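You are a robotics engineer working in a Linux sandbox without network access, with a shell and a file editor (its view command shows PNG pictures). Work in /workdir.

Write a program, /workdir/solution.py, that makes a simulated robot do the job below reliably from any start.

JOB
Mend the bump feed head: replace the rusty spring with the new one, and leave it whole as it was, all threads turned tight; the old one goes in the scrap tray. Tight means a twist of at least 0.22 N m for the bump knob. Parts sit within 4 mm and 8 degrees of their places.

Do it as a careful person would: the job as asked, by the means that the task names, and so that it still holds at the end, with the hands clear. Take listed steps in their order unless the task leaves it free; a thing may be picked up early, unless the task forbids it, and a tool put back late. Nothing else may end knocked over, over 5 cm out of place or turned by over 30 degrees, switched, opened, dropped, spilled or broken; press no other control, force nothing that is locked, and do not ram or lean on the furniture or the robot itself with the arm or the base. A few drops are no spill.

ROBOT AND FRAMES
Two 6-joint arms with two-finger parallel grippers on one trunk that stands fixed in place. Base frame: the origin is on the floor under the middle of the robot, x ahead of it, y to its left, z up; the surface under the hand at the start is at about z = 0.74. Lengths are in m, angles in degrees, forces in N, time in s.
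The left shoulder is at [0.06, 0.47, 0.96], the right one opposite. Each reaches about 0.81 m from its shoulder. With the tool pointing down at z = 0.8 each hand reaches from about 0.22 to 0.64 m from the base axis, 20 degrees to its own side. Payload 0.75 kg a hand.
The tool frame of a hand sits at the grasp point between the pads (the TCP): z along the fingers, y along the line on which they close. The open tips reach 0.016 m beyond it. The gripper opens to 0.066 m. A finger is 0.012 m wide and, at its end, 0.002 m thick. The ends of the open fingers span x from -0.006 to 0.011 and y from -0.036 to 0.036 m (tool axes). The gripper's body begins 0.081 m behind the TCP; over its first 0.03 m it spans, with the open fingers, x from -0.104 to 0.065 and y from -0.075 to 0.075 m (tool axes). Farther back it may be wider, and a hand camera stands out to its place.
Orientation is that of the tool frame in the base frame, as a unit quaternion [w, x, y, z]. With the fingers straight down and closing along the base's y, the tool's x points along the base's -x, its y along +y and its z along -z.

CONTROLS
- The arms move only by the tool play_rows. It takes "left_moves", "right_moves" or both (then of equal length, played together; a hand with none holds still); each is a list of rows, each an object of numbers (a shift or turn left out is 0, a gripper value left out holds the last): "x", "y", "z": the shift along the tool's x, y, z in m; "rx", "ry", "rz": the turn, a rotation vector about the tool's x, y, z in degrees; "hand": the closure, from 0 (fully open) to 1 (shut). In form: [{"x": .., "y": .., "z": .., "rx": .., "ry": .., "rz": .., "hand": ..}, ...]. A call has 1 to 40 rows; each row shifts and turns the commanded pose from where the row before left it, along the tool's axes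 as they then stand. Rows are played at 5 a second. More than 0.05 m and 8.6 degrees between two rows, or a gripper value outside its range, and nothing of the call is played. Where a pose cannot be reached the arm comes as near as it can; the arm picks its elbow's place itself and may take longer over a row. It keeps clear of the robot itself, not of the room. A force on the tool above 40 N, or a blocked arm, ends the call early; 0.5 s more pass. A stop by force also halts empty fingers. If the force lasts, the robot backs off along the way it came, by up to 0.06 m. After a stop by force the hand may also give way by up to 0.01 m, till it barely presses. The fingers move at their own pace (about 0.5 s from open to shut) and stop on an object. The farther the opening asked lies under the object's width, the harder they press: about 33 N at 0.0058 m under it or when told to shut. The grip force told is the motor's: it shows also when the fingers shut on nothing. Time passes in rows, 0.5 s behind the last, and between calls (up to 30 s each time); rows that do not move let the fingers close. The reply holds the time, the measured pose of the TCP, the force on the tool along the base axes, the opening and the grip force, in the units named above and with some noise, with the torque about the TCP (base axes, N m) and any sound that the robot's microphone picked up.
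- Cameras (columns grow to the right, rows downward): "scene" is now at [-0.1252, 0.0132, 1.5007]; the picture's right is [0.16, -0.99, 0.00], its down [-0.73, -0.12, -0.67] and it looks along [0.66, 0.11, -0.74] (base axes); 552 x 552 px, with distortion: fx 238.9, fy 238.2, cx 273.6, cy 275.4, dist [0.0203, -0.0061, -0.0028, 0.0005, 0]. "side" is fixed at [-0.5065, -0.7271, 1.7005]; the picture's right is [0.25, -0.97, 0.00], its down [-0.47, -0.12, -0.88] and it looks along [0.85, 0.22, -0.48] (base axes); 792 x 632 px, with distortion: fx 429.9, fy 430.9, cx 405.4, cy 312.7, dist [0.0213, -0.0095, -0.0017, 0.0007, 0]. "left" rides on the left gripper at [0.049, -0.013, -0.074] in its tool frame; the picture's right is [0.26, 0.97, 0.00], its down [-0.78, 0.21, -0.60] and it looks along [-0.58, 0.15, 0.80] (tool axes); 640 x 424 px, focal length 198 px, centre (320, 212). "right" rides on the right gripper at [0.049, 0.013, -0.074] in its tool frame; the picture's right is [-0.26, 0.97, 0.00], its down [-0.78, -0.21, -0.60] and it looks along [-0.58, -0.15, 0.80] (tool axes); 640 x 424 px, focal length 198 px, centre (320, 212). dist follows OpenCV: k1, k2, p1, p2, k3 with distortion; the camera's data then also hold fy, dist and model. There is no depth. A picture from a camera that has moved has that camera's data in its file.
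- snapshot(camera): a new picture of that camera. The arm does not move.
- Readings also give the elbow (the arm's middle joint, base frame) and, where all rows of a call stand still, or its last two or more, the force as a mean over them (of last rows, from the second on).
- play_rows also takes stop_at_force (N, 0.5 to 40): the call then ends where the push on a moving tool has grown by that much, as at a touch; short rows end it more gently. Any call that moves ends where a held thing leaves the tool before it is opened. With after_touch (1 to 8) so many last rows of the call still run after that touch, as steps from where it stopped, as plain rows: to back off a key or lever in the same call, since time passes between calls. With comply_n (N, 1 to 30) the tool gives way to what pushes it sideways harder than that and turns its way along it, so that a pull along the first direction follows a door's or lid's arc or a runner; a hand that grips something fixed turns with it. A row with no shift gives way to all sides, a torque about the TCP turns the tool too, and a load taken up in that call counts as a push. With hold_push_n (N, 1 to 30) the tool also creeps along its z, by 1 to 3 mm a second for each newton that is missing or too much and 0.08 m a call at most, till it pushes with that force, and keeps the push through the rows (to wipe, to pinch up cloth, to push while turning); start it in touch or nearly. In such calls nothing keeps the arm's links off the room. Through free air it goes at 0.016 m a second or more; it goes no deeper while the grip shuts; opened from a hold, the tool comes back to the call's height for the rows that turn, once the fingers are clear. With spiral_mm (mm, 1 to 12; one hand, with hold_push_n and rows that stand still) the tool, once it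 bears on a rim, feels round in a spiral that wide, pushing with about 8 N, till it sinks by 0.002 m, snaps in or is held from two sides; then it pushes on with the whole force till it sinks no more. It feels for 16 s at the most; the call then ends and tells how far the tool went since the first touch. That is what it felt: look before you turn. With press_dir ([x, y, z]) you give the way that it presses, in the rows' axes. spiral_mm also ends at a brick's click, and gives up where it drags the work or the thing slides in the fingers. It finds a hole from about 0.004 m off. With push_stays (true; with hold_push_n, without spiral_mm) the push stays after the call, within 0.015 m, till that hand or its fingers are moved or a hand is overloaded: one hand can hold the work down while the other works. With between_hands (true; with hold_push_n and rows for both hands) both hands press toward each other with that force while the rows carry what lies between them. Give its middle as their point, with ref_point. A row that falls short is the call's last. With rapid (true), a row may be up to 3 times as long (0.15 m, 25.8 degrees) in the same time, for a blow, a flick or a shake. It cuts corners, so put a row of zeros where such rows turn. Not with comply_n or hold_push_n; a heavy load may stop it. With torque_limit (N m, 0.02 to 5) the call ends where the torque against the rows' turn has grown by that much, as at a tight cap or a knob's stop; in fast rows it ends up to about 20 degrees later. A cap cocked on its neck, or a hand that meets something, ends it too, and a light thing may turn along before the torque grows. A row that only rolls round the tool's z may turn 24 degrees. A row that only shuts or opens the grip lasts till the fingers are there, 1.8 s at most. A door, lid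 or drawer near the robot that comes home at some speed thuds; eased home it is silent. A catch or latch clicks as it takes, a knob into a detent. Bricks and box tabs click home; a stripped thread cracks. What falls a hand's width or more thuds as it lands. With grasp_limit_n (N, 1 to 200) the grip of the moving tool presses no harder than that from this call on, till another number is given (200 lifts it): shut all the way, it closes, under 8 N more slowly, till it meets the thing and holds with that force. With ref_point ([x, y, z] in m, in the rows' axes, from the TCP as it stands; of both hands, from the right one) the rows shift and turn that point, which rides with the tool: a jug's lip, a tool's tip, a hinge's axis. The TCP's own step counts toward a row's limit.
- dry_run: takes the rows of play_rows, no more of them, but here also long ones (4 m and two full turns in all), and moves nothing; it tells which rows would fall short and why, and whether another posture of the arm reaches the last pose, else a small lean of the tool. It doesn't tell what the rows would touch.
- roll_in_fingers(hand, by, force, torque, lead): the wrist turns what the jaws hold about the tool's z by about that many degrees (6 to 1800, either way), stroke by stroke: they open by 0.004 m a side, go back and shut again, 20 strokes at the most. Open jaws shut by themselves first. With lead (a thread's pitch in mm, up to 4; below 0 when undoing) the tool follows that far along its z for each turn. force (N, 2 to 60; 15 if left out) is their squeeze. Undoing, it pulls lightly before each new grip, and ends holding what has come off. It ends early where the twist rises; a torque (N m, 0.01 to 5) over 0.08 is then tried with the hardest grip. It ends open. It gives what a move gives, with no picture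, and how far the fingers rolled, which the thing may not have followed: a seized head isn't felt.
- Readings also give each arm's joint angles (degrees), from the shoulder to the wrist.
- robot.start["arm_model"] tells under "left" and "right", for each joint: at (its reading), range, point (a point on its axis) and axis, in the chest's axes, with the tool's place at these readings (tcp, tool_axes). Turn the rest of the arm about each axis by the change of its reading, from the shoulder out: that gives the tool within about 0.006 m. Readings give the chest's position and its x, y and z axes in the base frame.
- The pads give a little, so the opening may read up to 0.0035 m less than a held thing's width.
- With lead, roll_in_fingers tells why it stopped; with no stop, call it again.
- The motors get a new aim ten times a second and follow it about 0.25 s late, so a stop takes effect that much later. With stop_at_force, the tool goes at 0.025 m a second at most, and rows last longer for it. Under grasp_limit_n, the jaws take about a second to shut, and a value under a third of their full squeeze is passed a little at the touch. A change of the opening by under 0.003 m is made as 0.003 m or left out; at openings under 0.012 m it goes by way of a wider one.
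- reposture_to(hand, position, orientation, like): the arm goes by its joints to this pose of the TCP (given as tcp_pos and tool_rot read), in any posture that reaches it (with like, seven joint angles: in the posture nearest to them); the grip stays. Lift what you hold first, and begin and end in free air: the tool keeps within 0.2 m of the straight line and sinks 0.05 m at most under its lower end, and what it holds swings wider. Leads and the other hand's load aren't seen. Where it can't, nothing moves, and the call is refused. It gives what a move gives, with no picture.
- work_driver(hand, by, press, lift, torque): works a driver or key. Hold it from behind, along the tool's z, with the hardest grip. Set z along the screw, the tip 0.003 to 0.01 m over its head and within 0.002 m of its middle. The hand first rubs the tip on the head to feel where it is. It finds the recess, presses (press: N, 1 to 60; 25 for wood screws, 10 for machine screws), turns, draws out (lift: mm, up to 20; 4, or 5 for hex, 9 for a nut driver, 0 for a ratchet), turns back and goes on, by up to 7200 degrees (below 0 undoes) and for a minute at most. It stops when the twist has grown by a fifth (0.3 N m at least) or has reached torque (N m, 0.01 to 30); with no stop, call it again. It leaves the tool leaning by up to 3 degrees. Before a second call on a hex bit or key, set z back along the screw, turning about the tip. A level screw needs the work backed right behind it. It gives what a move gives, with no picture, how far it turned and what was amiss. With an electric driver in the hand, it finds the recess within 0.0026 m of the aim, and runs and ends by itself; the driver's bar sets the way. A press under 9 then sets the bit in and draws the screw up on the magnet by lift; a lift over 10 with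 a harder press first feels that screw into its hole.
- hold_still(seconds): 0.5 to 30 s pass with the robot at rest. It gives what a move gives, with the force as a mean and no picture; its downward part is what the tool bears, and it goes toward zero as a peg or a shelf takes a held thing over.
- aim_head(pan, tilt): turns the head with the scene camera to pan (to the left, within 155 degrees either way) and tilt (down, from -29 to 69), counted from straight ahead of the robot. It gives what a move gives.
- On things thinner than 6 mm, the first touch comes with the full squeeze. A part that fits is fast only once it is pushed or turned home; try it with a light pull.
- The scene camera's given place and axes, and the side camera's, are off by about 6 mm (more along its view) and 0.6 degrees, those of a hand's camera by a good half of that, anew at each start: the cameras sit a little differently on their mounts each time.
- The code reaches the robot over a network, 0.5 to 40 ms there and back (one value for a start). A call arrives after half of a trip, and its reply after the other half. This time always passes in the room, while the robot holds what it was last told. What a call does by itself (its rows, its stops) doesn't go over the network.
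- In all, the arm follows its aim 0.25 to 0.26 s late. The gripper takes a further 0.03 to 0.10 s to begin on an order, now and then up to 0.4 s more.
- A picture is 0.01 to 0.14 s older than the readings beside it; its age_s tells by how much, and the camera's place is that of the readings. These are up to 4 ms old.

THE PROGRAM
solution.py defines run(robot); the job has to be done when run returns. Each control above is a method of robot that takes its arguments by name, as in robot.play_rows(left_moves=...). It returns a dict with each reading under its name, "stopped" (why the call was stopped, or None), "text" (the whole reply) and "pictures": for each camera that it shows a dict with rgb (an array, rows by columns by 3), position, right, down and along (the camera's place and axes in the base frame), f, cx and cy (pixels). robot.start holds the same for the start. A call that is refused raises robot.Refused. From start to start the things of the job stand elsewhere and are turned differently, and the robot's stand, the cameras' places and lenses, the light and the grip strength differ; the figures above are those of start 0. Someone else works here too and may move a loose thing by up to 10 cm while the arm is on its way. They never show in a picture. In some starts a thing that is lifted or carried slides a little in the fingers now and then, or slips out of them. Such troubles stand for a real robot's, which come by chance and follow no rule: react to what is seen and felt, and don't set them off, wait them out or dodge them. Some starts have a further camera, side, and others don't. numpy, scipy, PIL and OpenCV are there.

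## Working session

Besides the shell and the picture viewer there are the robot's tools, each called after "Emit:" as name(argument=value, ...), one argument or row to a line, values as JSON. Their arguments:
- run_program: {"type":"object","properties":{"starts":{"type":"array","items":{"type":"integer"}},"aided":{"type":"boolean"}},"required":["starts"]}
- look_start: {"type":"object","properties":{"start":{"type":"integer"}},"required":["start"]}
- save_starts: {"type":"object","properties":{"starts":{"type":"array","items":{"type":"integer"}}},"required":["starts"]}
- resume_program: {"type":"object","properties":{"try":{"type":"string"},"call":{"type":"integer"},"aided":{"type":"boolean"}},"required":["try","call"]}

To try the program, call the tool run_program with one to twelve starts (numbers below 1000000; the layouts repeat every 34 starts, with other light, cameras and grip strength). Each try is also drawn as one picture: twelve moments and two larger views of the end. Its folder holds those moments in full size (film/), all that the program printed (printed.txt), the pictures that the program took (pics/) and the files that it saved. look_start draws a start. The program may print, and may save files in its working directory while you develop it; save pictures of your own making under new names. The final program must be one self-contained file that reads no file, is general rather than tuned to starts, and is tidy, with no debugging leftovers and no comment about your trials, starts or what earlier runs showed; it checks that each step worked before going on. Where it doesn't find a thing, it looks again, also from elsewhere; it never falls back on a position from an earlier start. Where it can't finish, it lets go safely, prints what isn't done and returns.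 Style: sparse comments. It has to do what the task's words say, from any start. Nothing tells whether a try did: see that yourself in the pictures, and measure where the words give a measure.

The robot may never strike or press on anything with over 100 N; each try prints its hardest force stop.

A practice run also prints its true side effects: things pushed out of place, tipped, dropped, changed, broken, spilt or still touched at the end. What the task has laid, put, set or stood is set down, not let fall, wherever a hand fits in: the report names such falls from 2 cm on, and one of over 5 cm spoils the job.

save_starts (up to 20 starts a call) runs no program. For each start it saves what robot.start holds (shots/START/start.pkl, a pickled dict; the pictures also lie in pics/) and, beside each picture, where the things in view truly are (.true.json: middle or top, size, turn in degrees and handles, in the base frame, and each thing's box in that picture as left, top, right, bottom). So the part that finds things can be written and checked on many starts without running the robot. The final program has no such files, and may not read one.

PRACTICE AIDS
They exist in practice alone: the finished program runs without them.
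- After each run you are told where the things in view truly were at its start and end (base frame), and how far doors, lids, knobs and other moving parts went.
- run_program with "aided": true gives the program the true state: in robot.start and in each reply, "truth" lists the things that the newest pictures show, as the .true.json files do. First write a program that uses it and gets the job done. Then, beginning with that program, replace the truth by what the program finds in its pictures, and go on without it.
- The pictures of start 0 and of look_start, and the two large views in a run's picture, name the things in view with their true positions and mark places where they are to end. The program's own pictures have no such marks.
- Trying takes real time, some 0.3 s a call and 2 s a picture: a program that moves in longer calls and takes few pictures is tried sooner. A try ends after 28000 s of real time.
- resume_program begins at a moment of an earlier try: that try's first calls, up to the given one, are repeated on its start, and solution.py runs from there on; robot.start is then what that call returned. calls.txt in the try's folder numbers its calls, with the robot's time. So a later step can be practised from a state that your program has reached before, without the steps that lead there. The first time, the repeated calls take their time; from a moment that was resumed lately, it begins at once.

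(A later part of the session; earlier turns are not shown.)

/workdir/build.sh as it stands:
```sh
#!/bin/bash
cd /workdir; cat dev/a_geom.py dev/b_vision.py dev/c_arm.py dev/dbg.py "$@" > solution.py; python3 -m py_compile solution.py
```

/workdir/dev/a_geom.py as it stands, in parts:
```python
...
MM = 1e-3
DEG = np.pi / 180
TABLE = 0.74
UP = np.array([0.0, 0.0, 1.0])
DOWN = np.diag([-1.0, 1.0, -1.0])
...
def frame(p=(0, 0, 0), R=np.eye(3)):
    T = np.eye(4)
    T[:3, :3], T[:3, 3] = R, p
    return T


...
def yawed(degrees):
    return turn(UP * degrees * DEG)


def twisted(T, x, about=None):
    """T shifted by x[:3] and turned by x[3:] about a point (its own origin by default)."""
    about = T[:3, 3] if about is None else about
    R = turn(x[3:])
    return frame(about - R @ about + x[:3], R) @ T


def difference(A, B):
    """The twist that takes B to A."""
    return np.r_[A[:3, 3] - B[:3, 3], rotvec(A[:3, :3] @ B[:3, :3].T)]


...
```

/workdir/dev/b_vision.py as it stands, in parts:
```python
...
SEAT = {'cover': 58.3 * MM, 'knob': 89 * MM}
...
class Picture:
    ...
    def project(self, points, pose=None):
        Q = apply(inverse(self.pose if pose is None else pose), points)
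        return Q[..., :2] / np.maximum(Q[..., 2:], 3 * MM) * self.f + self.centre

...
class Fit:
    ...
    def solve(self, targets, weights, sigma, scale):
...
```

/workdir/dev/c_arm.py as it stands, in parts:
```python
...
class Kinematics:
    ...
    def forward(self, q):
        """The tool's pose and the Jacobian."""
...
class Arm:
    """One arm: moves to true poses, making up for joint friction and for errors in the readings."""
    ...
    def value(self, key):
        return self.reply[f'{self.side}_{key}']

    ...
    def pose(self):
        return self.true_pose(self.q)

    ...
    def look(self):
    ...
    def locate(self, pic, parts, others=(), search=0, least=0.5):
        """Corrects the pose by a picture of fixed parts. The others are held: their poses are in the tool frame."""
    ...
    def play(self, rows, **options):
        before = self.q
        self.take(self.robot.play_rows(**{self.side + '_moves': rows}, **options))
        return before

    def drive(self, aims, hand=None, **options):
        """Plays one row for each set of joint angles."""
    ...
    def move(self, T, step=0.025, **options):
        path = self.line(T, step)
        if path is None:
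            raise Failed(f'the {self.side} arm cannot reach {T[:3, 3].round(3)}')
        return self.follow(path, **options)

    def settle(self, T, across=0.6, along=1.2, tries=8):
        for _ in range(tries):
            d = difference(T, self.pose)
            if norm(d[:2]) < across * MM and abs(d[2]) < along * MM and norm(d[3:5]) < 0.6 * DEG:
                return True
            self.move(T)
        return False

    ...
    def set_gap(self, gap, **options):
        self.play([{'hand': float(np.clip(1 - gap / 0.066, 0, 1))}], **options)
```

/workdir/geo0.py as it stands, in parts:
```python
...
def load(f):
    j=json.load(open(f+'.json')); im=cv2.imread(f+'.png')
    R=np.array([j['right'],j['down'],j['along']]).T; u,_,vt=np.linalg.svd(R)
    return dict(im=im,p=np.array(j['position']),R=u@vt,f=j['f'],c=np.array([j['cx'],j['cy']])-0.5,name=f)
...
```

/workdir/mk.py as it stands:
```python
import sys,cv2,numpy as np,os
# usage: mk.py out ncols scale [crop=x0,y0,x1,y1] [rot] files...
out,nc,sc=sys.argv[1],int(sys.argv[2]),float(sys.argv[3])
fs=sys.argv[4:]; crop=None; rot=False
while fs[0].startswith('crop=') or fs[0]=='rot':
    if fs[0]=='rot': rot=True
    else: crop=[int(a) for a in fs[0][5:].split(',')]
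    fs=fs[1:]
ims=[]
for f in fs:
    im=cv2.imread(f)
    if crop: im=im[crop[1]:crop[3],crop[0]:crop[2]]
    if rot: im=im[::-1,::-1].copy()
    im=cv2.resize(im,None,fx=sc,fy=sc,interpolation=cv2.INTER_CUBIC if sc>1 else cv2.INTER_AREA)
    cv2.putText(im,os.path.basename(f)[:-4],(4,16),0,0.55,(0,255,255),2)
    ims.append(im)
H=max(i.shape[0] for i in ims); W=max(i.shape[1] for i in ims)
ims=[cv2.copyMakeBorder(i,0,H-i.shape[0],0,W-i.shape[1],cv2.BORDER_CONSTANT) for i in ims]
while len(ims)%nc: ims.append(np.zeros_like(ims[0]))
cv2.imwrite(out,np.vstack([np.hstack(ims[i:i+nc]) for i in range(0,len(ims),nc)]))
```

```bash
cd /workdir
cat > dev/dbg.py <<'EOF'


import pickle, os
np.set_printoptions(precision=1, suppress=True, linewidth=220)
SC=np.r_[[1e3]*3,[57.3]*3]
def show(A, tag='', T=None):
    s = f"{tag} {A.side[0]} t{A.reply['t']:.0f} p {(A.pose[:3,3]-[0,0,TABLE])*1e3}"
    if T is not None: s += f" err {(difference(A.pose,T)*SC)[:5]}"
    print(s, 'F', A.force, 'Tz', A.value('ft_torque')[2], 'gap', round(A.gap*1e3,1), round(A.value('finger_force')), A.reply['stopped'] or '', extra(A.reply))
def extra(r):
    return [l for l in r['text'].split('\n') if not any(k in l for k in ('_tcp_pos','_tool_rot','_contact_force','_ft_torque','_finger_','_joint angles','_elbow','chest ','head pan','joints allow','_mean force')) and not l.startswith('t: ')] or ''
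def truth(r, *names):
    for t in r.get('truth', []):
        if 'centre' in t and t['name'] != 'leaflet' and (not names or any(n in t['name'] for n in names)): print('   truth', t['name'], t['centre'], t['size'], t['yaw'], t['tilt'], t['foot_top_z'])
def overlay(pic, fits, name, sc=2):
    im = (255*(pic.rgb[:,:,::-1]/255.)**.75).astype(np.uint8)
    im = cv2.resize(im, None, fx=sc, fy=sc, interpolation=cv2.INTER_CUBIC)
    cs,_ = cv2.findContours(cv2.resize(pic.hidden,None,fx=sc,fy=sc), cv2.RETR_LIST, cv2.CHAIN_APPROX_SIMPLE); cv2.drawContours(im, cs, -1, (255,0,255), 1)
    for f in fits:
        if not f.count: continue
        for u, h in zip(pic.project(f.points, twisted(f.start, f.x, f.about)), f.hits):
            cv2.circle(im, tuple((((u+.5)*sc-.5)*16).round().astype(int)), 14, (0,255,0) if h > .3 else (255,255,0), -1, cv2.LINE_AA, 4)
    cv2.imwrite(name, im)
def dump(name, *objs):
    class P(pickle.Pickler):
        def persistent_id(s, o):
            if hasattr(o, 'Refused') and not isinstance(o, type): return 'robot'
            if isinstance(o, type) and o.__name__ in globals() and globals()[o.__name__] is o and o.__module__==Arm.__module__: return 'cls:'+o.__name__
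    with open(name, 'wb') as f: P(f, 2).dump(objs)
def restore(name, robot):
    class U(pickle.Unpickler):
        def persistent_load(s, k): return robot if k == 'robot' else globals()[k[4:]]
    return U(open(name, 'rb')).load()
def keep(pic, tag, A):
    cv2.imwrite(tag+'.png', pic.rgb[:,:,::-1])
    pickle.dump(dict(rgb=pic.rgb, f=pic.f, centre=pic.centre, pose=pic.pose, tool=pic.tool, gap=A.gap, mount=A.mount), open(tag+'.pkl','wb'))
def stack(H, names): return [('housing',H)]+[(n,H@frame(UP*SEAT[n])) for n in names]
def spin(A, deg, rate=12, **o):
    n=int(abs(deg)/rate)+1
    A.play([{'rz':-deg/n}]*n, **o); A.aim=A.aim+np.r_[0,0,0,0,0,deg*DEG]
def yaw_of(T): return np.arctan2(-T[1,0],-T[0,0])/DEG
def up(T,mm): return frame(UP*mm*MM)@T
def nudge(A,v,n=2,**o):
    T=A.kin.forward(A.aim)[0]
    return A.drive([A.kin.solve(frame(np.array(v)*MM*i/n)@T,A.aim) for i in range(1,n+1)],**o)
EOF
cat > dev/ex7.py <<'EOF'

def run(robot):
    L,R,H=restore('/workdir/runs/008_start0/state3.pkl',robot)
    at=lambda z,x=0,y=0,yaw=-45: frame(H[:3,3]+np.array([x,y,z])*MM,yawed(yaw)@DOWN)
    for stroke in range(4,12):
        spin(L,-150-L.q[5]/DEG,22)
        T=at(108+stroke,.7,.5,yaw=yaw_of(L.pose))
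        L.settle(T,1.2,1.5)
        L.set_gap(0); show(L,'shut',T)
        spin(L,300,20); show(L,f'spin',T)
        z=L.pose[2,3]
        nudge(L,[0,0,15]); show(L,'pull',T)
        truth(robot.snapshot(camera='left'),'knob')
        if L.pose[2,3]-z>5*MM: break
        nudge(L,[0,0,-15]); L.set_gap(0.066)
    L.move(at(150,yaw=yaw_of(L.pose)));  spin(L,-L.q[5]/DEG,22)
    L.move(at(150)); keep(L.look(),'knob_held',L)
    L.move(at(150,-100,100)); keep(L.look(),'knob_held2',L)
    L.move(at(35,-100,100)); keep(L.look(),'knob_held3',L)
    for z in (25,22,19,16,13,10):
        L.move(at(z,-100,100)); show(L,f'z{z}')
    L.set_gap(0.066); show(L,'open')
    L.move(at(60,-100,100)); keep(L.look(),'knob_table',L); L.move(at(150,-100,100))
    for i,T in enumerate([at(170,-20,20),at(140,0,0,0),at(140,0,0,-90),at(140,-40,40),at(120)]):
        L.move(T); pic=L.look(); f=L.locate(pic,stack(H,['cover'])); print(f.quality,f.count,f.x*SC); keep(pic,f'noknob{i}',L)
    truth(robot.snapshot(camera='left'))
    dump('state.pkl',L,R,H)
EOF
./build.sh dev/ex7.py
```

```text
(no output)
```

Emit:
resume_program(
  try="008_start0",
  call=84,
  aided=true,
)

```text
start 0: the program ran to its end; ended at 205 s after 104 calls; force stops 1, the hardest at 40 N; side effects: none; picture: runs/009_start0/film.png
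truly, at the start (base frame, m): new spring middle [0.308, 0.045, 0.753], turned 14.0 degrees; head cover middle [0.42, 0.08, 0.812], turned -90.0 degrees; bump knob middle [0.42, 0.08, 0.841], turned -90.0 degrees; scrap tray top [0.44, -0.17, 0.744], turned -90.0 degrees; scrap tray middle [0.44, -0.17, 0.751], turned -90.0 degrees; leaflet middle [0.634, 0.032, 0.873], turned -99.0 degrees
truly, at the end (base frame, m): new spring middle [0.308, 0.045, 0.753], turned 14.0 degrees; wound spool middle [0.42, 0.08, 0.805], turned -90.0 degrees; head cover middle [0.42, 0.08, 0.812], turned -90.0 degrees; bump knob middle [0.319, 0.178, 0.751], turned -61.0 degrees; scrap tray top [0.44, -0.17, 0.744], turned -90.0 degrees; leaflet middle [0.634, 0.032, 0.873], turned -99.0 degrees; scrap tray middle [0.44, -0.17, 0.751], turned -90.0 degrees
.5 -17.1] Tz -0.07 gap 43.5 32  
   truth bump knob [0.42, 0.08, 0.848] [0.046, 0.046, 0.023] -152.0 0 [0.837, 0.86]
shut l t160 p [421.4  80.3 116.4] err [ 0.7 -0.2 -0.6  0.  -0.1] F [ 0.4 -1.6  3.7] Tz 0.08 gap 43.7 33  
spin l t164 p [421.1  79.6 116.7] err [ 0.4 -0.9 -0.3  0.2  0.1] F [ 1.2 -0.8  3.5] Tz -0.11 gap 43.7 33  
pull l t164 p [420.6  80.3 119.2] err [-0.1 -0.2  2.2  0.3  0.5] F [ 0.3 -2.7 -6.8] Tz -0.1 gap 43.7 33  
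   truth bump knob [0.42, 0.081, 0.851] [0.046, 0.046, 0.023] 147.0 1 [0.839, 0.863]
shut l t176 p [418.8  81.4 118.1] err [-1.9  0.9  0.1  0.4  0.3] F [-0.6  1.3 -0.5] Tz -0.06 gap 43.7 33  
spin l t180 p [420.3  81.5 117.4] err [-0.4  1.  -0.6  0.4  0.2] F [ 8.3 -6.6 -0.1] Tz -0.08 gap 43.7 33  
pull l t181 p [417.6  84.2 125.1] err [-3.1  3.7  7.1  0.6  1. ] F [ 1.6 -0.6 -4.8] Tz -0.1 gap 43.7 33  
   truth bump knob [0.417, 0.082, 0.856] [0.046, 0.046, 0.023] 87.0 1 [0.844, 0.868]
z25 l t189 p [318.4 179.2  23.8] F [1.  0.3 2.4] Tz -0.02 gap 43.7 33  
z22 l t189 p [318.2 179.4  21.2] F [-2.1  0.9  3.2] Tz 0.05 gap 43.7 33  
z19 l t190 p [319.6 179.7  20.1] F [-3.6  2.  10.8] Tz -0.12 gap 43.7 33  
z16 l t191 p [319.7 179.6  19.9] F [-6.   4.7 16.5] Tz -0.09 gap 43.7 33  
z13 l t192 p [320.7 179.1  19.3] F [-8.1  7.8 28.6] Tz -0.09 gap 43.5 33  
z10 l t193 p [321.4 177.8  19.1] F [-1.5  0.6  0.7] Tz 0.04 gap 43.5 32 stopped in row 1 (left hand): the force on the tool passed its limit at 40 N (the readings are from after the stop); the commanded pose is now the measured one ['stops so far: 1, the hardest at 40 N', 'stopped in row 1 (left hand): the force on the tool passed its limit at 40 N (the readings are from after the stop); the commanded pose is now the measured one']
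open l t194 p [321.3 177.7  19.1] F [-1.1  0.7  0.9] Tz 0.03 gap 66.0 0  ['stops so far: 1, the hardest at 40 N']
0.7459831 304 [-0.1  0.   0.  -0.   0.  -0. ]
0.79108715 230 [-0.1 -0.3 -0.  -0.  -0.  -0. ]
0.7930393 239 [-0.1  0.1 -0.  -0.  -0.   0. ]
0.75241786 307 [ 0.1 -0.3  0.4 -0.1  0.1 -0.1]
0.8427507 219 [ 0.  -0.1 -0.1  0.  -0.1 -0. ]
   truth new spring [0.308, 0.045, 0.753] [0.024, 0.024, 0.026] 14.0 0 [0.74, 0.766]
   truth wound spool [0.42, 0.08, 0.805] [0.082, 0.082, 0.05] -90.0 0 [0.78, 0.829]
   truth head cover [0.42, 0.08, 0.812] [0.109, 0.109, 0.027] -90.0 0 [0.798, 0.825]
   truth bump knob [0.319, 0.178, 0.751] [0.046, 0.046, 0.023] -61.0 0 [0.74, 0.763]
   truth scrap tray [0.44, -0.17, 0.751] [0.13, 0.1, 0.022] -90.0 0 [0.74, 0.762]
```

```bash
cd /workdir; head -22 runs/009*/printed.txt | cut -c1-200; cd runs/009*; python3 ../../mk.py ../../v/m.png 3 0.8 knob_held.png knob_held3.png knob_table.png noknob0.png noknob3.png noknob4.png
```

```text
shut l t92 p [420.8  80.6 110.5] err [ 0.1  0.1 -1.5  0.1  0. ] F [ 5.7 -2.  -5.4] Tz -0.1 gap 43.5 33  
spin l t96 p [420.7  80.1 111.3] err [ 0.  -0.4 -0.7  0.5  0.1] F [ 4.6 -0.4 -4.7] Tz -0.19 gap 43.5 33  
pull l t96 p [420.4  80.3 111.6] err [-0.3 -0.2 -0.4  0.4  0.2] F [  0.2   2.6 -22.9] Tz -0.11 gap 43.5 33  
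   truth bump knob [0.42, 0.08, 0.844] [0.046, 0.046, 0.023] 88.0 0 [0.832, 0.856]
shut l t105 p [419.3  81.1 112.3] err [-1.4  0.6 -0.7  0.3  0.4] F [-0.5 -0.7  0.4] Tz -0.04 gap 43.5 33  
spin l t108 p [420.8  81.9 113.2] err [0.1 1.4 0.2 0.1 0.4] F [ 6.7 -6.   0.5] Tz -0.11 gap 43.5 33  
pull l t109 p [420.4  82.1 113.5] err [-0.3  1.6  0.5  0.2  0.5] F [ -1.9   1.5 -21.2] Tz -0.07 gap 43.5 33  
   truth bump knob [0.42, 0.08, 0.845] [0.046, 0.046, 0.023] 28.0 0 [0.834, 0.857]
shut l t117 p [420.7  80.5 113.5] err [ 0.   0.  -0.5 -0.1 -0.1] F [ 4.2 -4.4  0. ] Tz -0.12 gap 43.7 33  
spin l t121 p [420.9  80.4 114.3] err [ 0.2 -0.1  0.3  0.3 -0.1] F [ 5.1 -3.5  0.2] Tz -0.12 gap 43.7 33  
pull l t122 p [420.4  80.5 114.7] err [-0.3 -0.   0.7  0.3  0.2] F [ -3.5   3.9 -20.8] Tz -0.09 gap 43.7 33  
   truth bump knob [0.42, 0.08, 0.846] [0.046, 0.046, 0.023] -32.0 0 [0.835, 0.858]
shut l t131 p [421.5  80.4 115.7] err [ 0.8 -0.1  0.7 -0.  -0.2] F [ 0.4 -0.7  0.2] Tz -0.09 gap 43.7 33  
spin l t135 p [420.9  79.7 116.5] err [ 0.2 -0.8  1.5  0.1  0. ] F [ 1.9 -3.1 -0.2] Tz -0.18 gap 43.7 33  
pull l t136 p [420.5  79.9 116.8] err [-0.2 -0.6  1.8  0.1  0.1] F [ -4.2   3.2 -17.4] Tz -0.11 gap 43.7 33  
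   truth bump knob [0.42, 0.08, 0.847] [0.046, 0.046, 0.023] -92.0 0 [0.836, 0.859]
shut l t144 p [419.4  81.1 116.4] err [-1.3  0.6  0.4  0.2  0.3] F [-4.6  5.9 -0.6] Tz -0.07 gap 43.5 33  
spin l t148 p [420.8  81.7 117.2] err [0.1 1.2 1.2 0.4 0.5] F [0.6 1.1 3. ] Tz -0.15 gap 43.5 33  
pull l t149 p [420.4  81.9 117.5] err [-0.3  1.4  1.5  0.4  0.7] F [ -4.5   5.5 -17.1] Tz -0.07 gap 43.5 32  
   truth bump knob [0.42, 0.08, 0.848] [0.046, 0.046, 0.023] -152.0 0 [0.837, 0.86]
shut l t160 p [421.4  80.3 116.4] err [ 0.7 -0.2 -0.6  0.  -0.1] F [ 0.4 -1.6  3.7] Tz 0.08 gap 43.7 33  
spin l t164 p [421.1  79.6 116.7] err [ 0.4 -0.9 -0.3  0.2  0.1] F [ 1.2 -0.8  3.5] Tz -0.11 gap 43.7 33  
```

View /workdir/v/m.png

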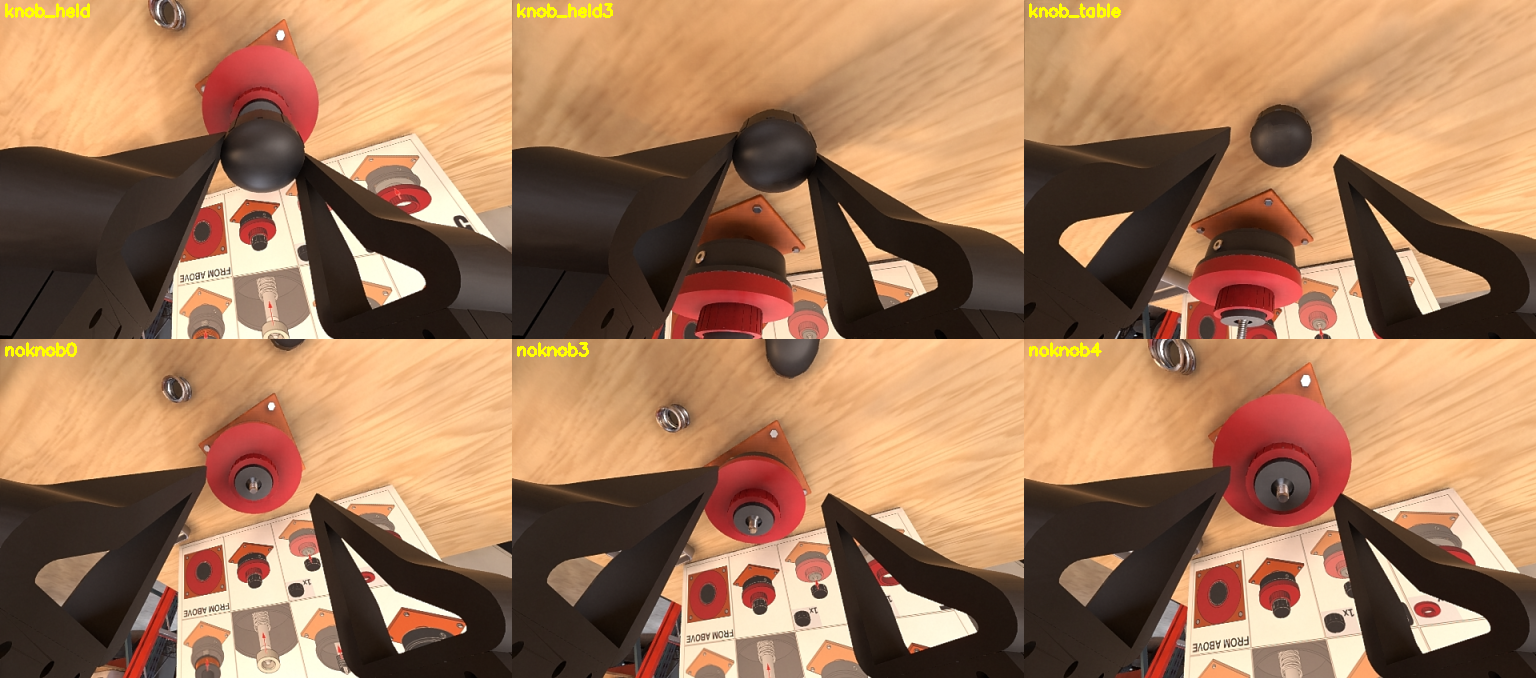

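```bash
cd /workdir
tail -2 runs/009_start0/calls.txt
cat > dev/ex8.py <<'EOF'

def run(robot):
    L,R,H=restore('/workdir/runs/009_start0/state.pkl',robot)
    at=lambda z,x=0,y=0,yaw=-45: frame(H[:3,3]+np.array([x,y,z])*MM,yawed(yaw)@DOWN)
    L.move(at(104)); L.settle(at(104),1,2); T=at(88.5); L.move(T); L.settle(T,1.2,1.2); show(L,'grasp',T); keep(L.look(),'cover_pre',L)
    L.set_gap(0); show(L,'shut',T); keep(L.look(),'cover_grip',L)
    z=L.pose[2,3]
    for k in range(12):
        nudge(L,[0,0,4],1); show(L,'pull',T)
        if L.pose[2,3]-z>8*MM: break
    truth(robot.snapshot(camera='left'),'cover','spool')
    L.move(at(110)); keep(L.look(),'cover_held0',L)
    L.move(at(150)); keep(L.look(),'cover_held1',L)
    L.move(at(150,-10,170)); 
    L.move(at(45,-10,170)); keep(L.look(),'cover_held2',L); show(L,'over')
    nudge(L,[0,0,-25],8,stop_at_force=6); show(L,'down')
    L.set_gap(0.066); show(L,'open')
    L.move(at(70,-10,170)); keep(L.look(),'cover_table',L); L.move(at(150,-10,170))
    for i,T in enumerate([at(170,-20,20),at(140,0,0,0),at(140,0,0,-90),at(130,-60,60),at(120),at(130,30,-30)]):
        L.move(T); pic=L.look(); f=L.locate(pic,stack(H,[])); print(f.quality,f.count,f.x*SC); keep(pic,f'nocover{i}',L)
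    truth(robot.snapshot(camera='left'))
    dump('state.pkl',L,R,H)
EOF
./build.sh dev/ex8.py
```

```text
187 205.4 s snapshot
188 205.5 s snapshot
```

Emit:
resume_program(
  try="009_start0",
  call=188,
  aided=true,
)

```text
start 0: the program ran to its end; ended at 238 s after 41 calls; force stops 1, the hardest at 40 N; side effects: none; picture: runs/010_start0/film.png
truly, at the start (base frame, m): new spring middle [0.308, 0.045, 0.753], turned 14.0 degrees; head cover middle [0.42, 0.08, 0.812], turned -90.0 degrees; bump knob middle [0.42, 0.08, 0.841], turned -90.0 degrees; scrap tray top [0.44, -0.17, 0.744], turned -90.0 degrees; scrap tray middle [0.44, -0.17, 0.751], turned -90.0 degrees; leaflet middle [0.634, 0.032, 0.873], turned -99.0 degrees
truly, at the end (base frame, m): new spring middle [0.308, 0.045, 0.753], turned 14.0 degrees; wound spool middle [0.42, 0.081, 0.805], turned -89.0 degrees; head cover middle [0.41, 0.249, 0.753], turned -91.0 degrees; bump knob middle [0.319, 0.178, 0.751], turned -61.0 degrees; scrap tray top [0.44, -0.17, 0.744], turned -90.0 degrees; leaflet middle [0.634, 0.032, 0.873], turned -99.0 degrees; scrap tray middle [0.44, -0.17, 0.751], turned -90.0 degrees
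  3.5] Tz 0.14 gap 51.7 33  ['stops so far: 1, the hardest at 40 N']
pull l t212 p [420.5  80.2  87.3] err [ 0.5  0.2 -1.2 -0.3 -0.3] F [ 0.8 -0.2  1.6] Tz 0.09 gap 51.7 33  ['stops so far: 1, the hardest at 40 N']
pull l t213 p [420.5  80.2  87.4] err [ 0.5  0.2 -1.1 -0.3 -0.3] F [ 0.8 -0.4 -5.7] Tz 0.07 gap 51.7 33  ['stops so far: 1, the hardest at 40 N']
pull l t213 p [420.2  80.2  87.5] err [ 0.2  0.2 -1.  -0.3 -0.3] F [  0.7  -0.2 -10.2] Tz 0.11 gap 51.7 32  ['stops so far: 1, the hardest at 40 N']
pull l t214 p [420.1  80.2  87.6] err [ 0.1  0.2 -0.9 -0.2 -0.2] F [  0.9  -0.1 -12.8] Tz 0.13 gap 51.7 33  ['stops so far: 1, the hardest at 40 N']
pull l t215 p [418.7  82.2  94.9] err [-1.3  2.2  6.4  0.7  0.4] F [ 0.  -0.7 -4.4] Tz -0.01 gap 51.7 33  ['heard: pop', 'stops so far: 1, the hardest at 40 N']
pull l t216 p [418.8  82.3  96.5] err [-1.2  2.3  8.   0.8  0.5] F [ 2.1 -2.1 -5.6] Tz 0.03 gap 51.7 33  ['stops so far: 1, the hardest at 40 N']
   truth wound spool [0.42, 0.081, 0.805] [0.082, 0.082, 0.05] -90.0 0 [0.78, 0.83]
   truth head cover [0.418, 0.082, 0.82] [0.109, 0.109, 0.027] -90.0 0 [0.807, 0.834]
over l t221 p [410.6 250.2  51.4] F [ 1.2 -0.2  2. ] Tz -0.05 gap 51.7 32  ['stops so far: 1, the hardest at 40 N']
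down l t224 p [411.7 248.9  29.4] F [ 2.2 -1.3  0.2] Tz -0.06 gap 51.7 33 stopped in row 8 (left hand): the force on the tool changed by as much as was asked; the commanded pose now lies on the row's line, as far along as the tool got ['stops so far: 1, the hardest at 40 N', "stopped in row 8 (left hand): the force on the tool changed by as much as was asked; the commanded pose now lies on the row's line, as far along as the tool got"]
open l t224 p [411.7 248.7  29.4] F [ 1.9 -1.5 -1.1] Tz 0.03 gap 65.8 0  ['stops so far: 1, the hardest at 40 N']
0.74886274 118 [-0.   0.1 -0.2  0.1  0.  -0. ]
0.7615418 76 [ 0.2 -0.1 -0.1 -0.  -0.  -0. ]
0.8896626 70 [ 0.1  0.1 -0.2  0.  -0.   0. ]
0.867405 114 [-0.   0.2 -0.3 -0.  -0.  -0. ]
0.7181284 78 [-0.1  0.1 -0.1  0.   0.  -0. ]
0.4544804 34 [-0.2  0.3  0.   0.   0.  -0. ]
   truth new spring [0.308, 0.045, 0.753] [0.024, 0.024, 0.026] 14.0 0 [0.74, 0.766]
   truth wound spool [0.42, 0.081, 0.805] [0.082, 0.082, 0.05] -89.0 0 [0.78, 0.829]
   truth head cover [0.41, 0.249, 0.753] [0.109, 0.109, 0.027] -91.0 0 [0.74, 0.767]
   truth bump knob [0.319, 0.178, 0.751] [0.046, 0.046, 0.023] -61.0 0 [0.74, 0.763]
   truth scrap tray [0.44, -0.17, 0.751] [0.13, 0.1, 0.022] -90.0 0 [0.74, 0.762]
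```

```bash
cd /workdir; head -12 runs/010*/printed.txt | cut -c1-200; cd runs/010*; tail -1 calls.txt; python3 ../../mk.py ../../v/m.png 3 0.8 cover_grip.png cover_held0.png cover_held1.png cover_table.png nocover0.png nocover4.png
```

```text
grasp l t210 p [420.8  80.2  87.7] err [ 0.8  0.2 -0.8 -0.3 -0.3] F [ 1.2 -0.7  2.3] Tz 0.04 gap 66.0 0  ['stops so far: 1, the hardest at 40 N']
shut l t211 p [420.6  80.1  87.3] err [ 0.6  0.1 -1.2 -0.4 -0.3] F [ 2.  -0.3  3.5] Tz 0.14 gap 51.7 33  ['stops so far: 1, the hardest at 40 N']
pull l t212 p [420.5  80.2  87.3] err [ 0.5  0.2 -1.2 -0.3 -0.3] F [ 0.8 -0.2  1.6] Tz 0.09 gap 51.7 33  ['stops so far: 1, the hardest at 40 N']
pull l t213 p [420.5  80.2  87.4] err [ 0.5  0.2 -1.1 -0.3 -0.3] F [ 0.8 -0.4 -5.7] Tz 0.07 gap 51.7 33  ['stops so far: 1, the hardest at 40 N']
pull l t213 p [420.2  80.2  87.5] err [ 0.2  0.2 -1.  -0.3 -0.3] F [  0.7  -0.2 -10.2] Tz 0.11 gap 51.7 32  ['stops so far: 1, the hardest at 40 N']
pull l t214 p [420.1  80.2  87.6] err [ 0.1  0.2 -0.9 -0.2 -0.2] F [  0.9  -0.1 -12.8] Tz 0.13 gap 51.7 33  ['stops so far: 1, the hardest at 40 N']
pull l t215 p [418.7  82.2  94.9] err [-1.3  2.2  6.4  0.7  0.4] F [ 0.  -0.7 -4.4] Tz -0.01 gap 51.7 33  ['heard: pop', 'stops so far: 1, the hardest at 40 N']
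pull l t216 p [418.8  82.3  96.5] err [-1.2  2.3  8.   0.8  0.5] F [ 2.1 -2.1 -5.6] Tz 0.03 gap 51.7 33  ['stops so far: 1, the hardest at 40 N']
   truth wound spool [0.42, 0.081, 0.805] [0.082, 0.082, 0.05] -90.0 0 [0.78, 0.83]
   truth head cover [0.418, 0.082, 0.82] [0.109, 0.109, 0.027] -90.0 0 [0.807, 0.834]
over l t221 p [410.6 250.2  51.4] F [ 1.2 -0.2  2. ] Tz -0.05 gap 51.7 32  ['stops so far: 1, the hardest at 40 N']
down l t224 p [411.7 248.9  29.4] F [ 2.2 -1.3  0.2] Tz -0.06 gap 51.7 33 stopped in row 8 (left hand): the force on the tool changed by as much as was asked; the commanded pose now lies on the row's 
229 237.7 s snapshot
```

View /workdir/v/m.png

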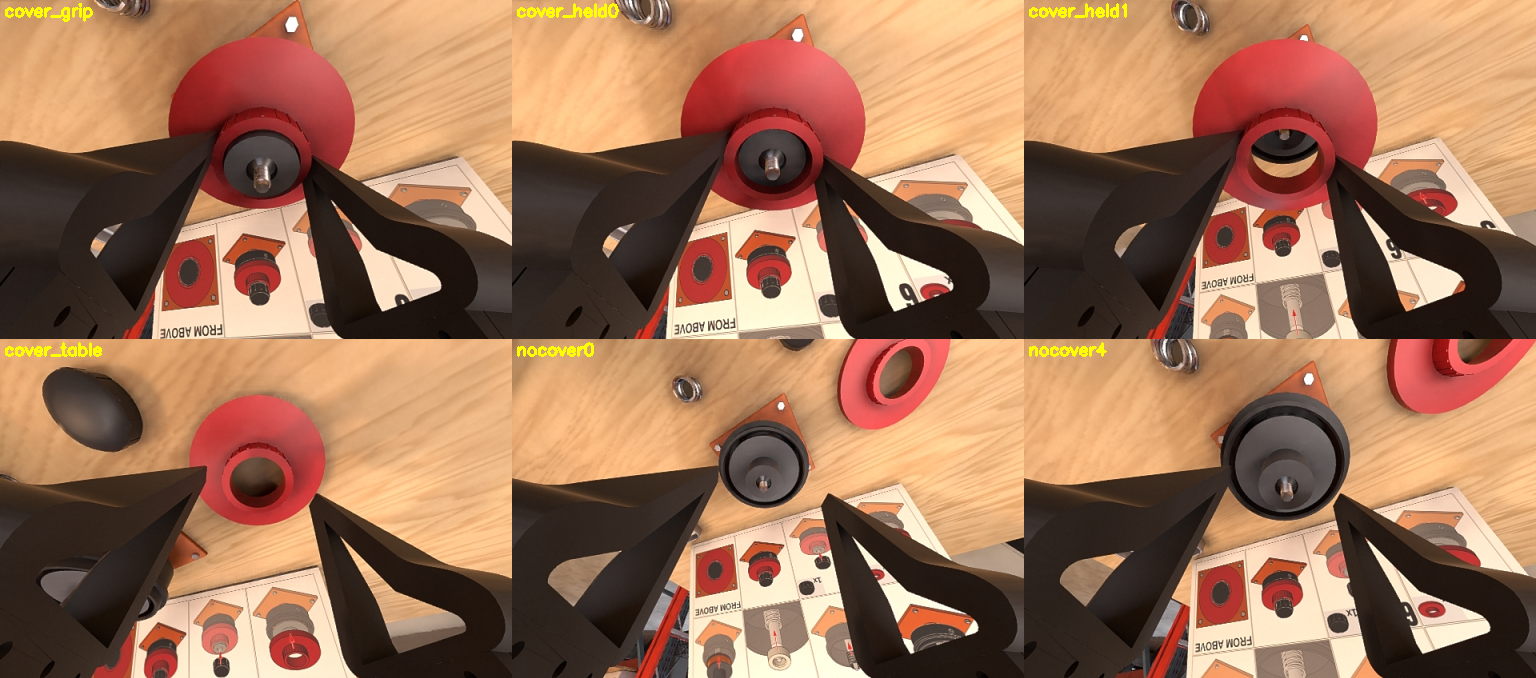

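```bash
cd /workdir && sed -i "s/'joints allow',/'joints allow','stops so far','stopped in row',/; s/A.reply\['stopped'\] or ''/(A.reply['stopped'] or '')[:75]/" dev/dbg.py && cat > dev/ex9.py <<'EOF'

def find(r,name): return [t for t in r['truth'] if name in t['name'] and 'centre' in t][0]
def run(robot):
    L,R,H=restore('/workdir/runs/010_start0/state.pkl',robot)
    at=lambda z,x=0,y=0,yaw=-45: frame(H[:3,3]+np.array([x,y,z])*MM,yawed(yaw)@DOWN)
    def survey(tag):
        for i,T in enumerate([at(170,-20,20),at(125,0,0,0),at(125,0,0,-90),at(125,-60,60),at(110)]):
            L.move(T); pic=L.look(); f=L.locate(pic,stack(H,[])); keep(pic,f'{tag}{i}',L)
        r=robot.snapshot(camera='left'); truth(r); return r
    def put(tag,x,y,h):
        L.move(at(170,x,y)); L.move(at(h+15,x,y)); keep(L.look(),tag+'_low',L)
        nudge(L,[0,0,-30],8,stop_at_force=6); show(L,'down')
        L.set_gap(0.066); keep(L.look(),tag+'_open',L)
        L.move(at(h+35,x,y)); keep(L.look(),tag+'_table0',L)
        L.move(at(h+35,x-50,y+50)); keep(L.look(),tag+'_table1',L)
        L.move(at(170,x,y))
    L.move(at(104)); L.settle(at(104),1,2); T=at(89); L.move(T); L.settle(T,1.2,1.2); show(L,'grasp',T)
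    L.set_gap(0); show(L,'shut',T); keep(L.look(),'spool_grip',L)
    for z in (105,120,135,150,175):
        L.move(at(z)); show(L,'lift',at(z)); keep(L.look(),f'spool_held{z}',L)
    put('spool',-110,220,49)
    r=survey('nospool')
    dump('state0.pkl',L,R,H)
    ring=[t for t in r['truth'] if 'centre' in t and abs(t['centre'][0]-.42)<.01 and abs(t['centre'][1]-.08)<.01]
    ring=max(ring,key=lambda t:t['centre'][2]); print(ring)
    z=(ring['foot_top_z'][0]-TABLE)*1e3+1+16
    L.set_gap(ring['size'][0]+0.014)
    L.move(at(z+15)); L.settle(at(z+15),1,2); T=at(z); L.move(T); L.settle(T,1.2,1.2); show(L,'grasp',T)
    L.set_gap(0,grasp_limit_n=15); show(L,'shut',T); keep(L.look(),'ring_grip',L)
    for zz in (z+15,z+30,z+45,z+60,150):
        L.move(at(zz)); show(L,'lift',at(zz)); keep(L.look(),f'ring_held{zz:.0f}',L)
    put('ring',-110,-100+220+0,17) if False else put('ring',-40,-95+0,17)
    r=survey('noring')
    dump('state.pkl',L,R,H)
EOF
./build.sh dev/ex9.py
```

```text
(no output)
```

Emit:
resume_program(
  try="010_start0",
  call=229,
  aided=true,
)

```text
start 0: the program ran to its end; ended at 303 s after 86 calls; force stops 0; side effects: none; picture: runs/011_start0/film.png
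truly, at the start (base frame, m): new spring middle [0.308, 0.045, 0.753], turned 14.0 degrees; head cover middle [0.42, 0.08, 0.812], turned -90.0 degrees; bump knob middle [0.42, 0.08, 0.841], turned -90.0 degrees; scrap tray top [0.44, -0.17, 0.744], turned -90.0 degrees; scrap tray middle [0.44, -0.17, 0.751], turned -90.0 degrees; leaflet middle [0.634, 0.032, 0.873], turned -99.0 degrees
truly, at the end (base frame, m): new spring middle [0.308, 0.045, 0.753], turned 14.0 degrees; thrust ring middle [0.375, -0.011, 0.744], turned -84.0 degrees; wound spool middle [0.311, 0.298, 0.765], turned -89.0 degrees; head cover middle [0.41, 0.249, 0.753], turned -91.0 degrees; bump knob middle [0.319, 0.178, 0.751], turned -61.0 degrees; rusty spring middle [0.42, 0.08, 0.787], turned -90.0 degrees; scrap tray top [0.44, -0.17, 0.744], turned -90.0 degrees; leaflet middle [0.634, 0.032, 0.873], turned -99.0 degrees; scrap tray middle [0.44, -0.17, 0.751], turned -90.0 degrees
ap 36.8 33  
lift l t250 p [419.6  79.5 175.8] err [-0.4 -0.5  0.8  0.1 -0. ] F [ 1.2 -0.3 -4.5] Tz -0.1 gap 36.8 33  
down l t257 p [312.2 298.1  47.9] F [-2.2  0.4  1.1] Tz -0.03 gap 36.8 33 stopped in row 8 (left hand): the force on the tool changed by as much as w 
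   truth new spring [0.308, 0.045, 0.753] [0.024, 0.024, 0.026] 14.0 0 [0.74, 0.766]
   truth thrust ring [0.419, 0.081, 0.825] [0.03, 0.03, 0.009] -92.0 29 [0.811, 0.84]
   truth wound spool [0.311, 0.298, 0.765] [0.082, 0.082, 0.05] -89.0 0 [0.74, 0.789]
   truth head cover [0.41, 0.249, 0.753] [0.109, 0.109, 0.027] -91.0 0 [0.74, 0.767]
   truth bump knob [0.319, 0.178, 0.751] [0.046, 0.046, 0.023] -61.0 0 [0.74, 0.763]
   truth rusty spring [0.42, 0.08, 0.787] [0.024, 0.024, 0.026] -90.0 0 [0.774, 0.8]
   truth scrap tray [0.44, -0.17, 0.751] [0.13, 0.1, 0.022] -90.0 0 [0.74, 0.762]
{'name': 'thrust ring', 'centre': [0.419, 0.081, 0.825], 'size': [0.03, 0.03, 0.009], 'yaw': -92.0, 'tilt': 29, 'foot_top_z': [0.811, 0.84]}
grasp l t278 p [420.7  79.1  88.6] err [ 0.7 -0.9  0.6 -0.2 -0.4] F [ 1.2 -1.3  2.7] Tz -0.06 gap 43.9 0  
shut l t280 p [420.3  80.3  85.4] err [ 0.3  0.3 -2.6 -0.1 -0.2] F [ 2.7 -4.1  0.3] Tz 0.06 gap 27.1 13  
lift l t280 p [418.3  82.4  92.3] err [ -1.7   2.4 -10.7   0.6   0.6] F [ 4.1 -5.2 -6.5] Tz -0.01 gap 27.1 13  
lift l t281 p [418.   82.6 117.7] err [-2.   2.6 -0.3  0.8  0.7] F [ 0.1  0.3 -4. ] Tz -0.04 gap 27.1 13  
lift l t282 p [419.3  81.  133.5] err [-0.7  1.   0.5  0.2  0.2] F [ 2.3 -0.1 -4.4] Tz -0.07 gap 27.1 12  
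lift l t283 p [418.6  80.  147.4] err [-1.4 -0.  -0.6 -0.2  0.2] F [ 0.9 -1.  -4.1] Tz 0.11 gap 27.1 12  
lift l t284 p [420.5  79.6 153.1] err [ 0.5 -0.4  3.1 -0.1 -0.1] F [-5.7  6.6 -1.4] Tz 0.05 gap 27.1 12  
down l t289 p [375.6  -9.4  15.5] F [ 7.1 -9.   0.3] Tz 0.02 gap 27.1 13 stopped in row 6 (left hand): the force on the tool changed by as much as w 
   truth new spring [0.308, 0.045, 0.753] [0.024, 0.024, 0.026] 14.0 0 [0.74, 0.766]
   truth thrust ring [0.375, -0.011, 0.744] [0.03, 0.03, 0.009] -84.0 0 [0.74, 0.749]
   truth wound spool [0.311, 0.298, 0.765] [0.082, 0.082, 0.05] -89.0 0 [0.74, 0.789]
   truth head cover [0.41, 0.249, 0.753] [0.109, 0.109, 0.027] -91.0 0 [0.74, 0.767]
   truth bump knob [0.319, 0.178, 0.751] [0.046, 0.046, 0.023] -61.0 0 [0.74, 0.763]
   truth rusty spring [0.42, 0.08, 0.787] [0.024, 0.024, 0.026] -90.0 0 [0.774, 0.8]
   truth scrap tray [0.44, -0.17, 0.751] [0.13, 0.1, 0.022] -90.0 0 [0.74, 0.762]
```

```bash
cd /workdir; head -24 runs/011*/printed.txt | cut -c1-200; cd runs/011*; tail -1 calls.txt; ls *.png
```

```text
grasp l t245 p [419.8  80.5  88. ] err [-0.2  0.5 -1.   0.   0.1] F [ 2.  -1.9  2.6] Tz 0.07 gap 65.8 0  
shut l t247 p [419.6  80.8  87.7] err [-0.4  0.8 -1.3  0.2  0.1] F [ 1.8 -2.3  4.6] Tz 0.07 gap 36.8 33  
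lift l t247 p [419.6  81.2  96.7] err [-0.4  1.2 -8.3  0.3  0.1] F [ 4.7 -5.5 -7. ] Tz -0.05 gap 36.8 33  
lift l t248 p [418.5  82.6 116.6] err [-1.5  2.6 -3.4  0.6  0.3] F [ 3.9 -4.1 -7.5] Tz 0.05 gap 36.8 33  
lift l t249 p [417.6  82.1 136.3] err [-2.4  2.1  1.3  0.3  0.4] F [ 0.7  0.7 -3.8] Tz 0.0 gap 36.8 34  
lift l t250 p [419.3  79.9 150.8] err [-0.7 -0.1  0.8  0.1  0.3] F [ 0.3  0.4 -5.1] Tz 0.03 gap 36.8 33  
lift l t250 p [419.6  79.5 175.8] err [-0.4 -0.5  0.8  0.1 -0. ] F [ 1.2 -0.3 -4.5] Tz -0.1 gap 36.8 33  
down l t257 p [312.2 298.1  47.9] F [-2.2  0.4  1.1] Tz -0.03 gap 36.8 33 stopped in row 8 (left hand): the force on the tool changed by as much as w 
   truth new spring [0.308, 0.045, 0.753] [0.024, 0.024, 0.026] 14.0 0 [0.74, 0.766]
   truth thrust ring [0.419, 0.081, 0.825] [0.03, 0.03, 0.009] -92.0 29 [0.811, 0.84]
   truth wound spool [0.311, 0.298, 0.765] [0.082, 0.082, 0.05] -89.0 0 [0.74, 0.789]
   truth head cover [0.41, 0.249, 0.753] [0.109, 0.109, 0.027] -91.0 0 [0.74, 0.767]
   truth bump knob [0.319, 0.178, 0.751] [0.046, 0.046, 0.023] -61.0 0 [0.74, 0.763]
   truth rusty spring [0.42, 0.08, 0.787] [0.024, 0.024, 0.026] -90.0 0 [0.774, 0.8]
   truth scrap tray [0.44, -0.17, 0.751] [0.13, 0.1, 0.022] -90.0 0 [0.74, 0.762]
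{'name': 'thrust ring', 'centre': [0.419, 0.081, 0.825], 'size': [0.03, 0.03, 0.009], 'yaw': -92.0, 'tilt': 29, 'foot_top_z': [0.811, 0.84]}
grasp l t278 p [420.7  79.1  88.6] err [ 0.7 -0.9  0.6 -0.2 -0.4] F [ 1.2 -1.3  2.7] Tz -0.06 gap 43.9 0  
shut l t280 p [420.3  80.3  85.4] err [ 0.3  0.3 -2.6 -0.1 -0.2] F [ 2.7 -4.1  0.3] Tz 0.06 gap 27.1 13  
lift l t280 p [418.3  82.4  92.3] err [ -1.7   2.4 -10.7   0.6   0.6] F [ 4.1 -5.2 -6.5] Tz -0.01 gap 27.1 13  
lift l t281 p [418.   82.6 117.7] err [-2.   2.6 -0.3  0.8  0.7] F [ 0.1  0.3 -4. ] Tz -0.04 gap 27.1 13  
lift l t282 p [419.3  81.  133.5] err [-0.7  1.   0.5  0.2  0.2] F [ 2.3 -0.1 -4.4] Tz -0.07 gap 27.1 12  
lift l t283 p [418.6  80.  147.4] err [-1.4 -0.  -0.6 -0.2  0.2] F [ 0.9 -1.  -4.1] Tz 0.11 gap 27.1 12  
lift l t284 p [420.5  79.6 153.1] err [ 0.5 -0.4  3.1 -0.1 -0.1] F [-5.7  6.6 -1.4] Tz 0.05 gap 27.1 12  
down l t289 p [375.6  -9.4  15.5] F [ 7.1 -9.   0.3] Tz 0.02 gap 27.1 13 stopped in row 6 (left hand): the force on the tool changed by as much as w 
315 303.5 s snapshot
film.png
noring0.png
noring1.png
noring2.png
noring3.png
noring4.png
nospool0.png
nospool1.png
nospool2.png
nospool3.png
nospool4.png
ring_grip.png
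ring_held103.png
ring_held118.png
ring_held133.png
ring_held148.png
ring_held150.png
ring_low.png
ring_open.png
ring_table0.png
ring_table1.png
spool_grip.png
spool_held105.png
spool_held120.png
spool_held135.png
spool_held150.png
spool_held175.png
spool_low.png
spool_open.png
spool_table0.png
spool_table1.png
```

```bash
cd /workdir/runs/011* && python3 ../../mk.py ../../v/m.png 4 1.25 crop=170,20,480,290 spool_held105.png spool_held135.png spool_held175.png spool_table1.png nospool1.png nospool3.png ring_grip.png ring_held133.png ring_table0.png noring1.png noring3.png noring4.png
```

```text
(no output)
```

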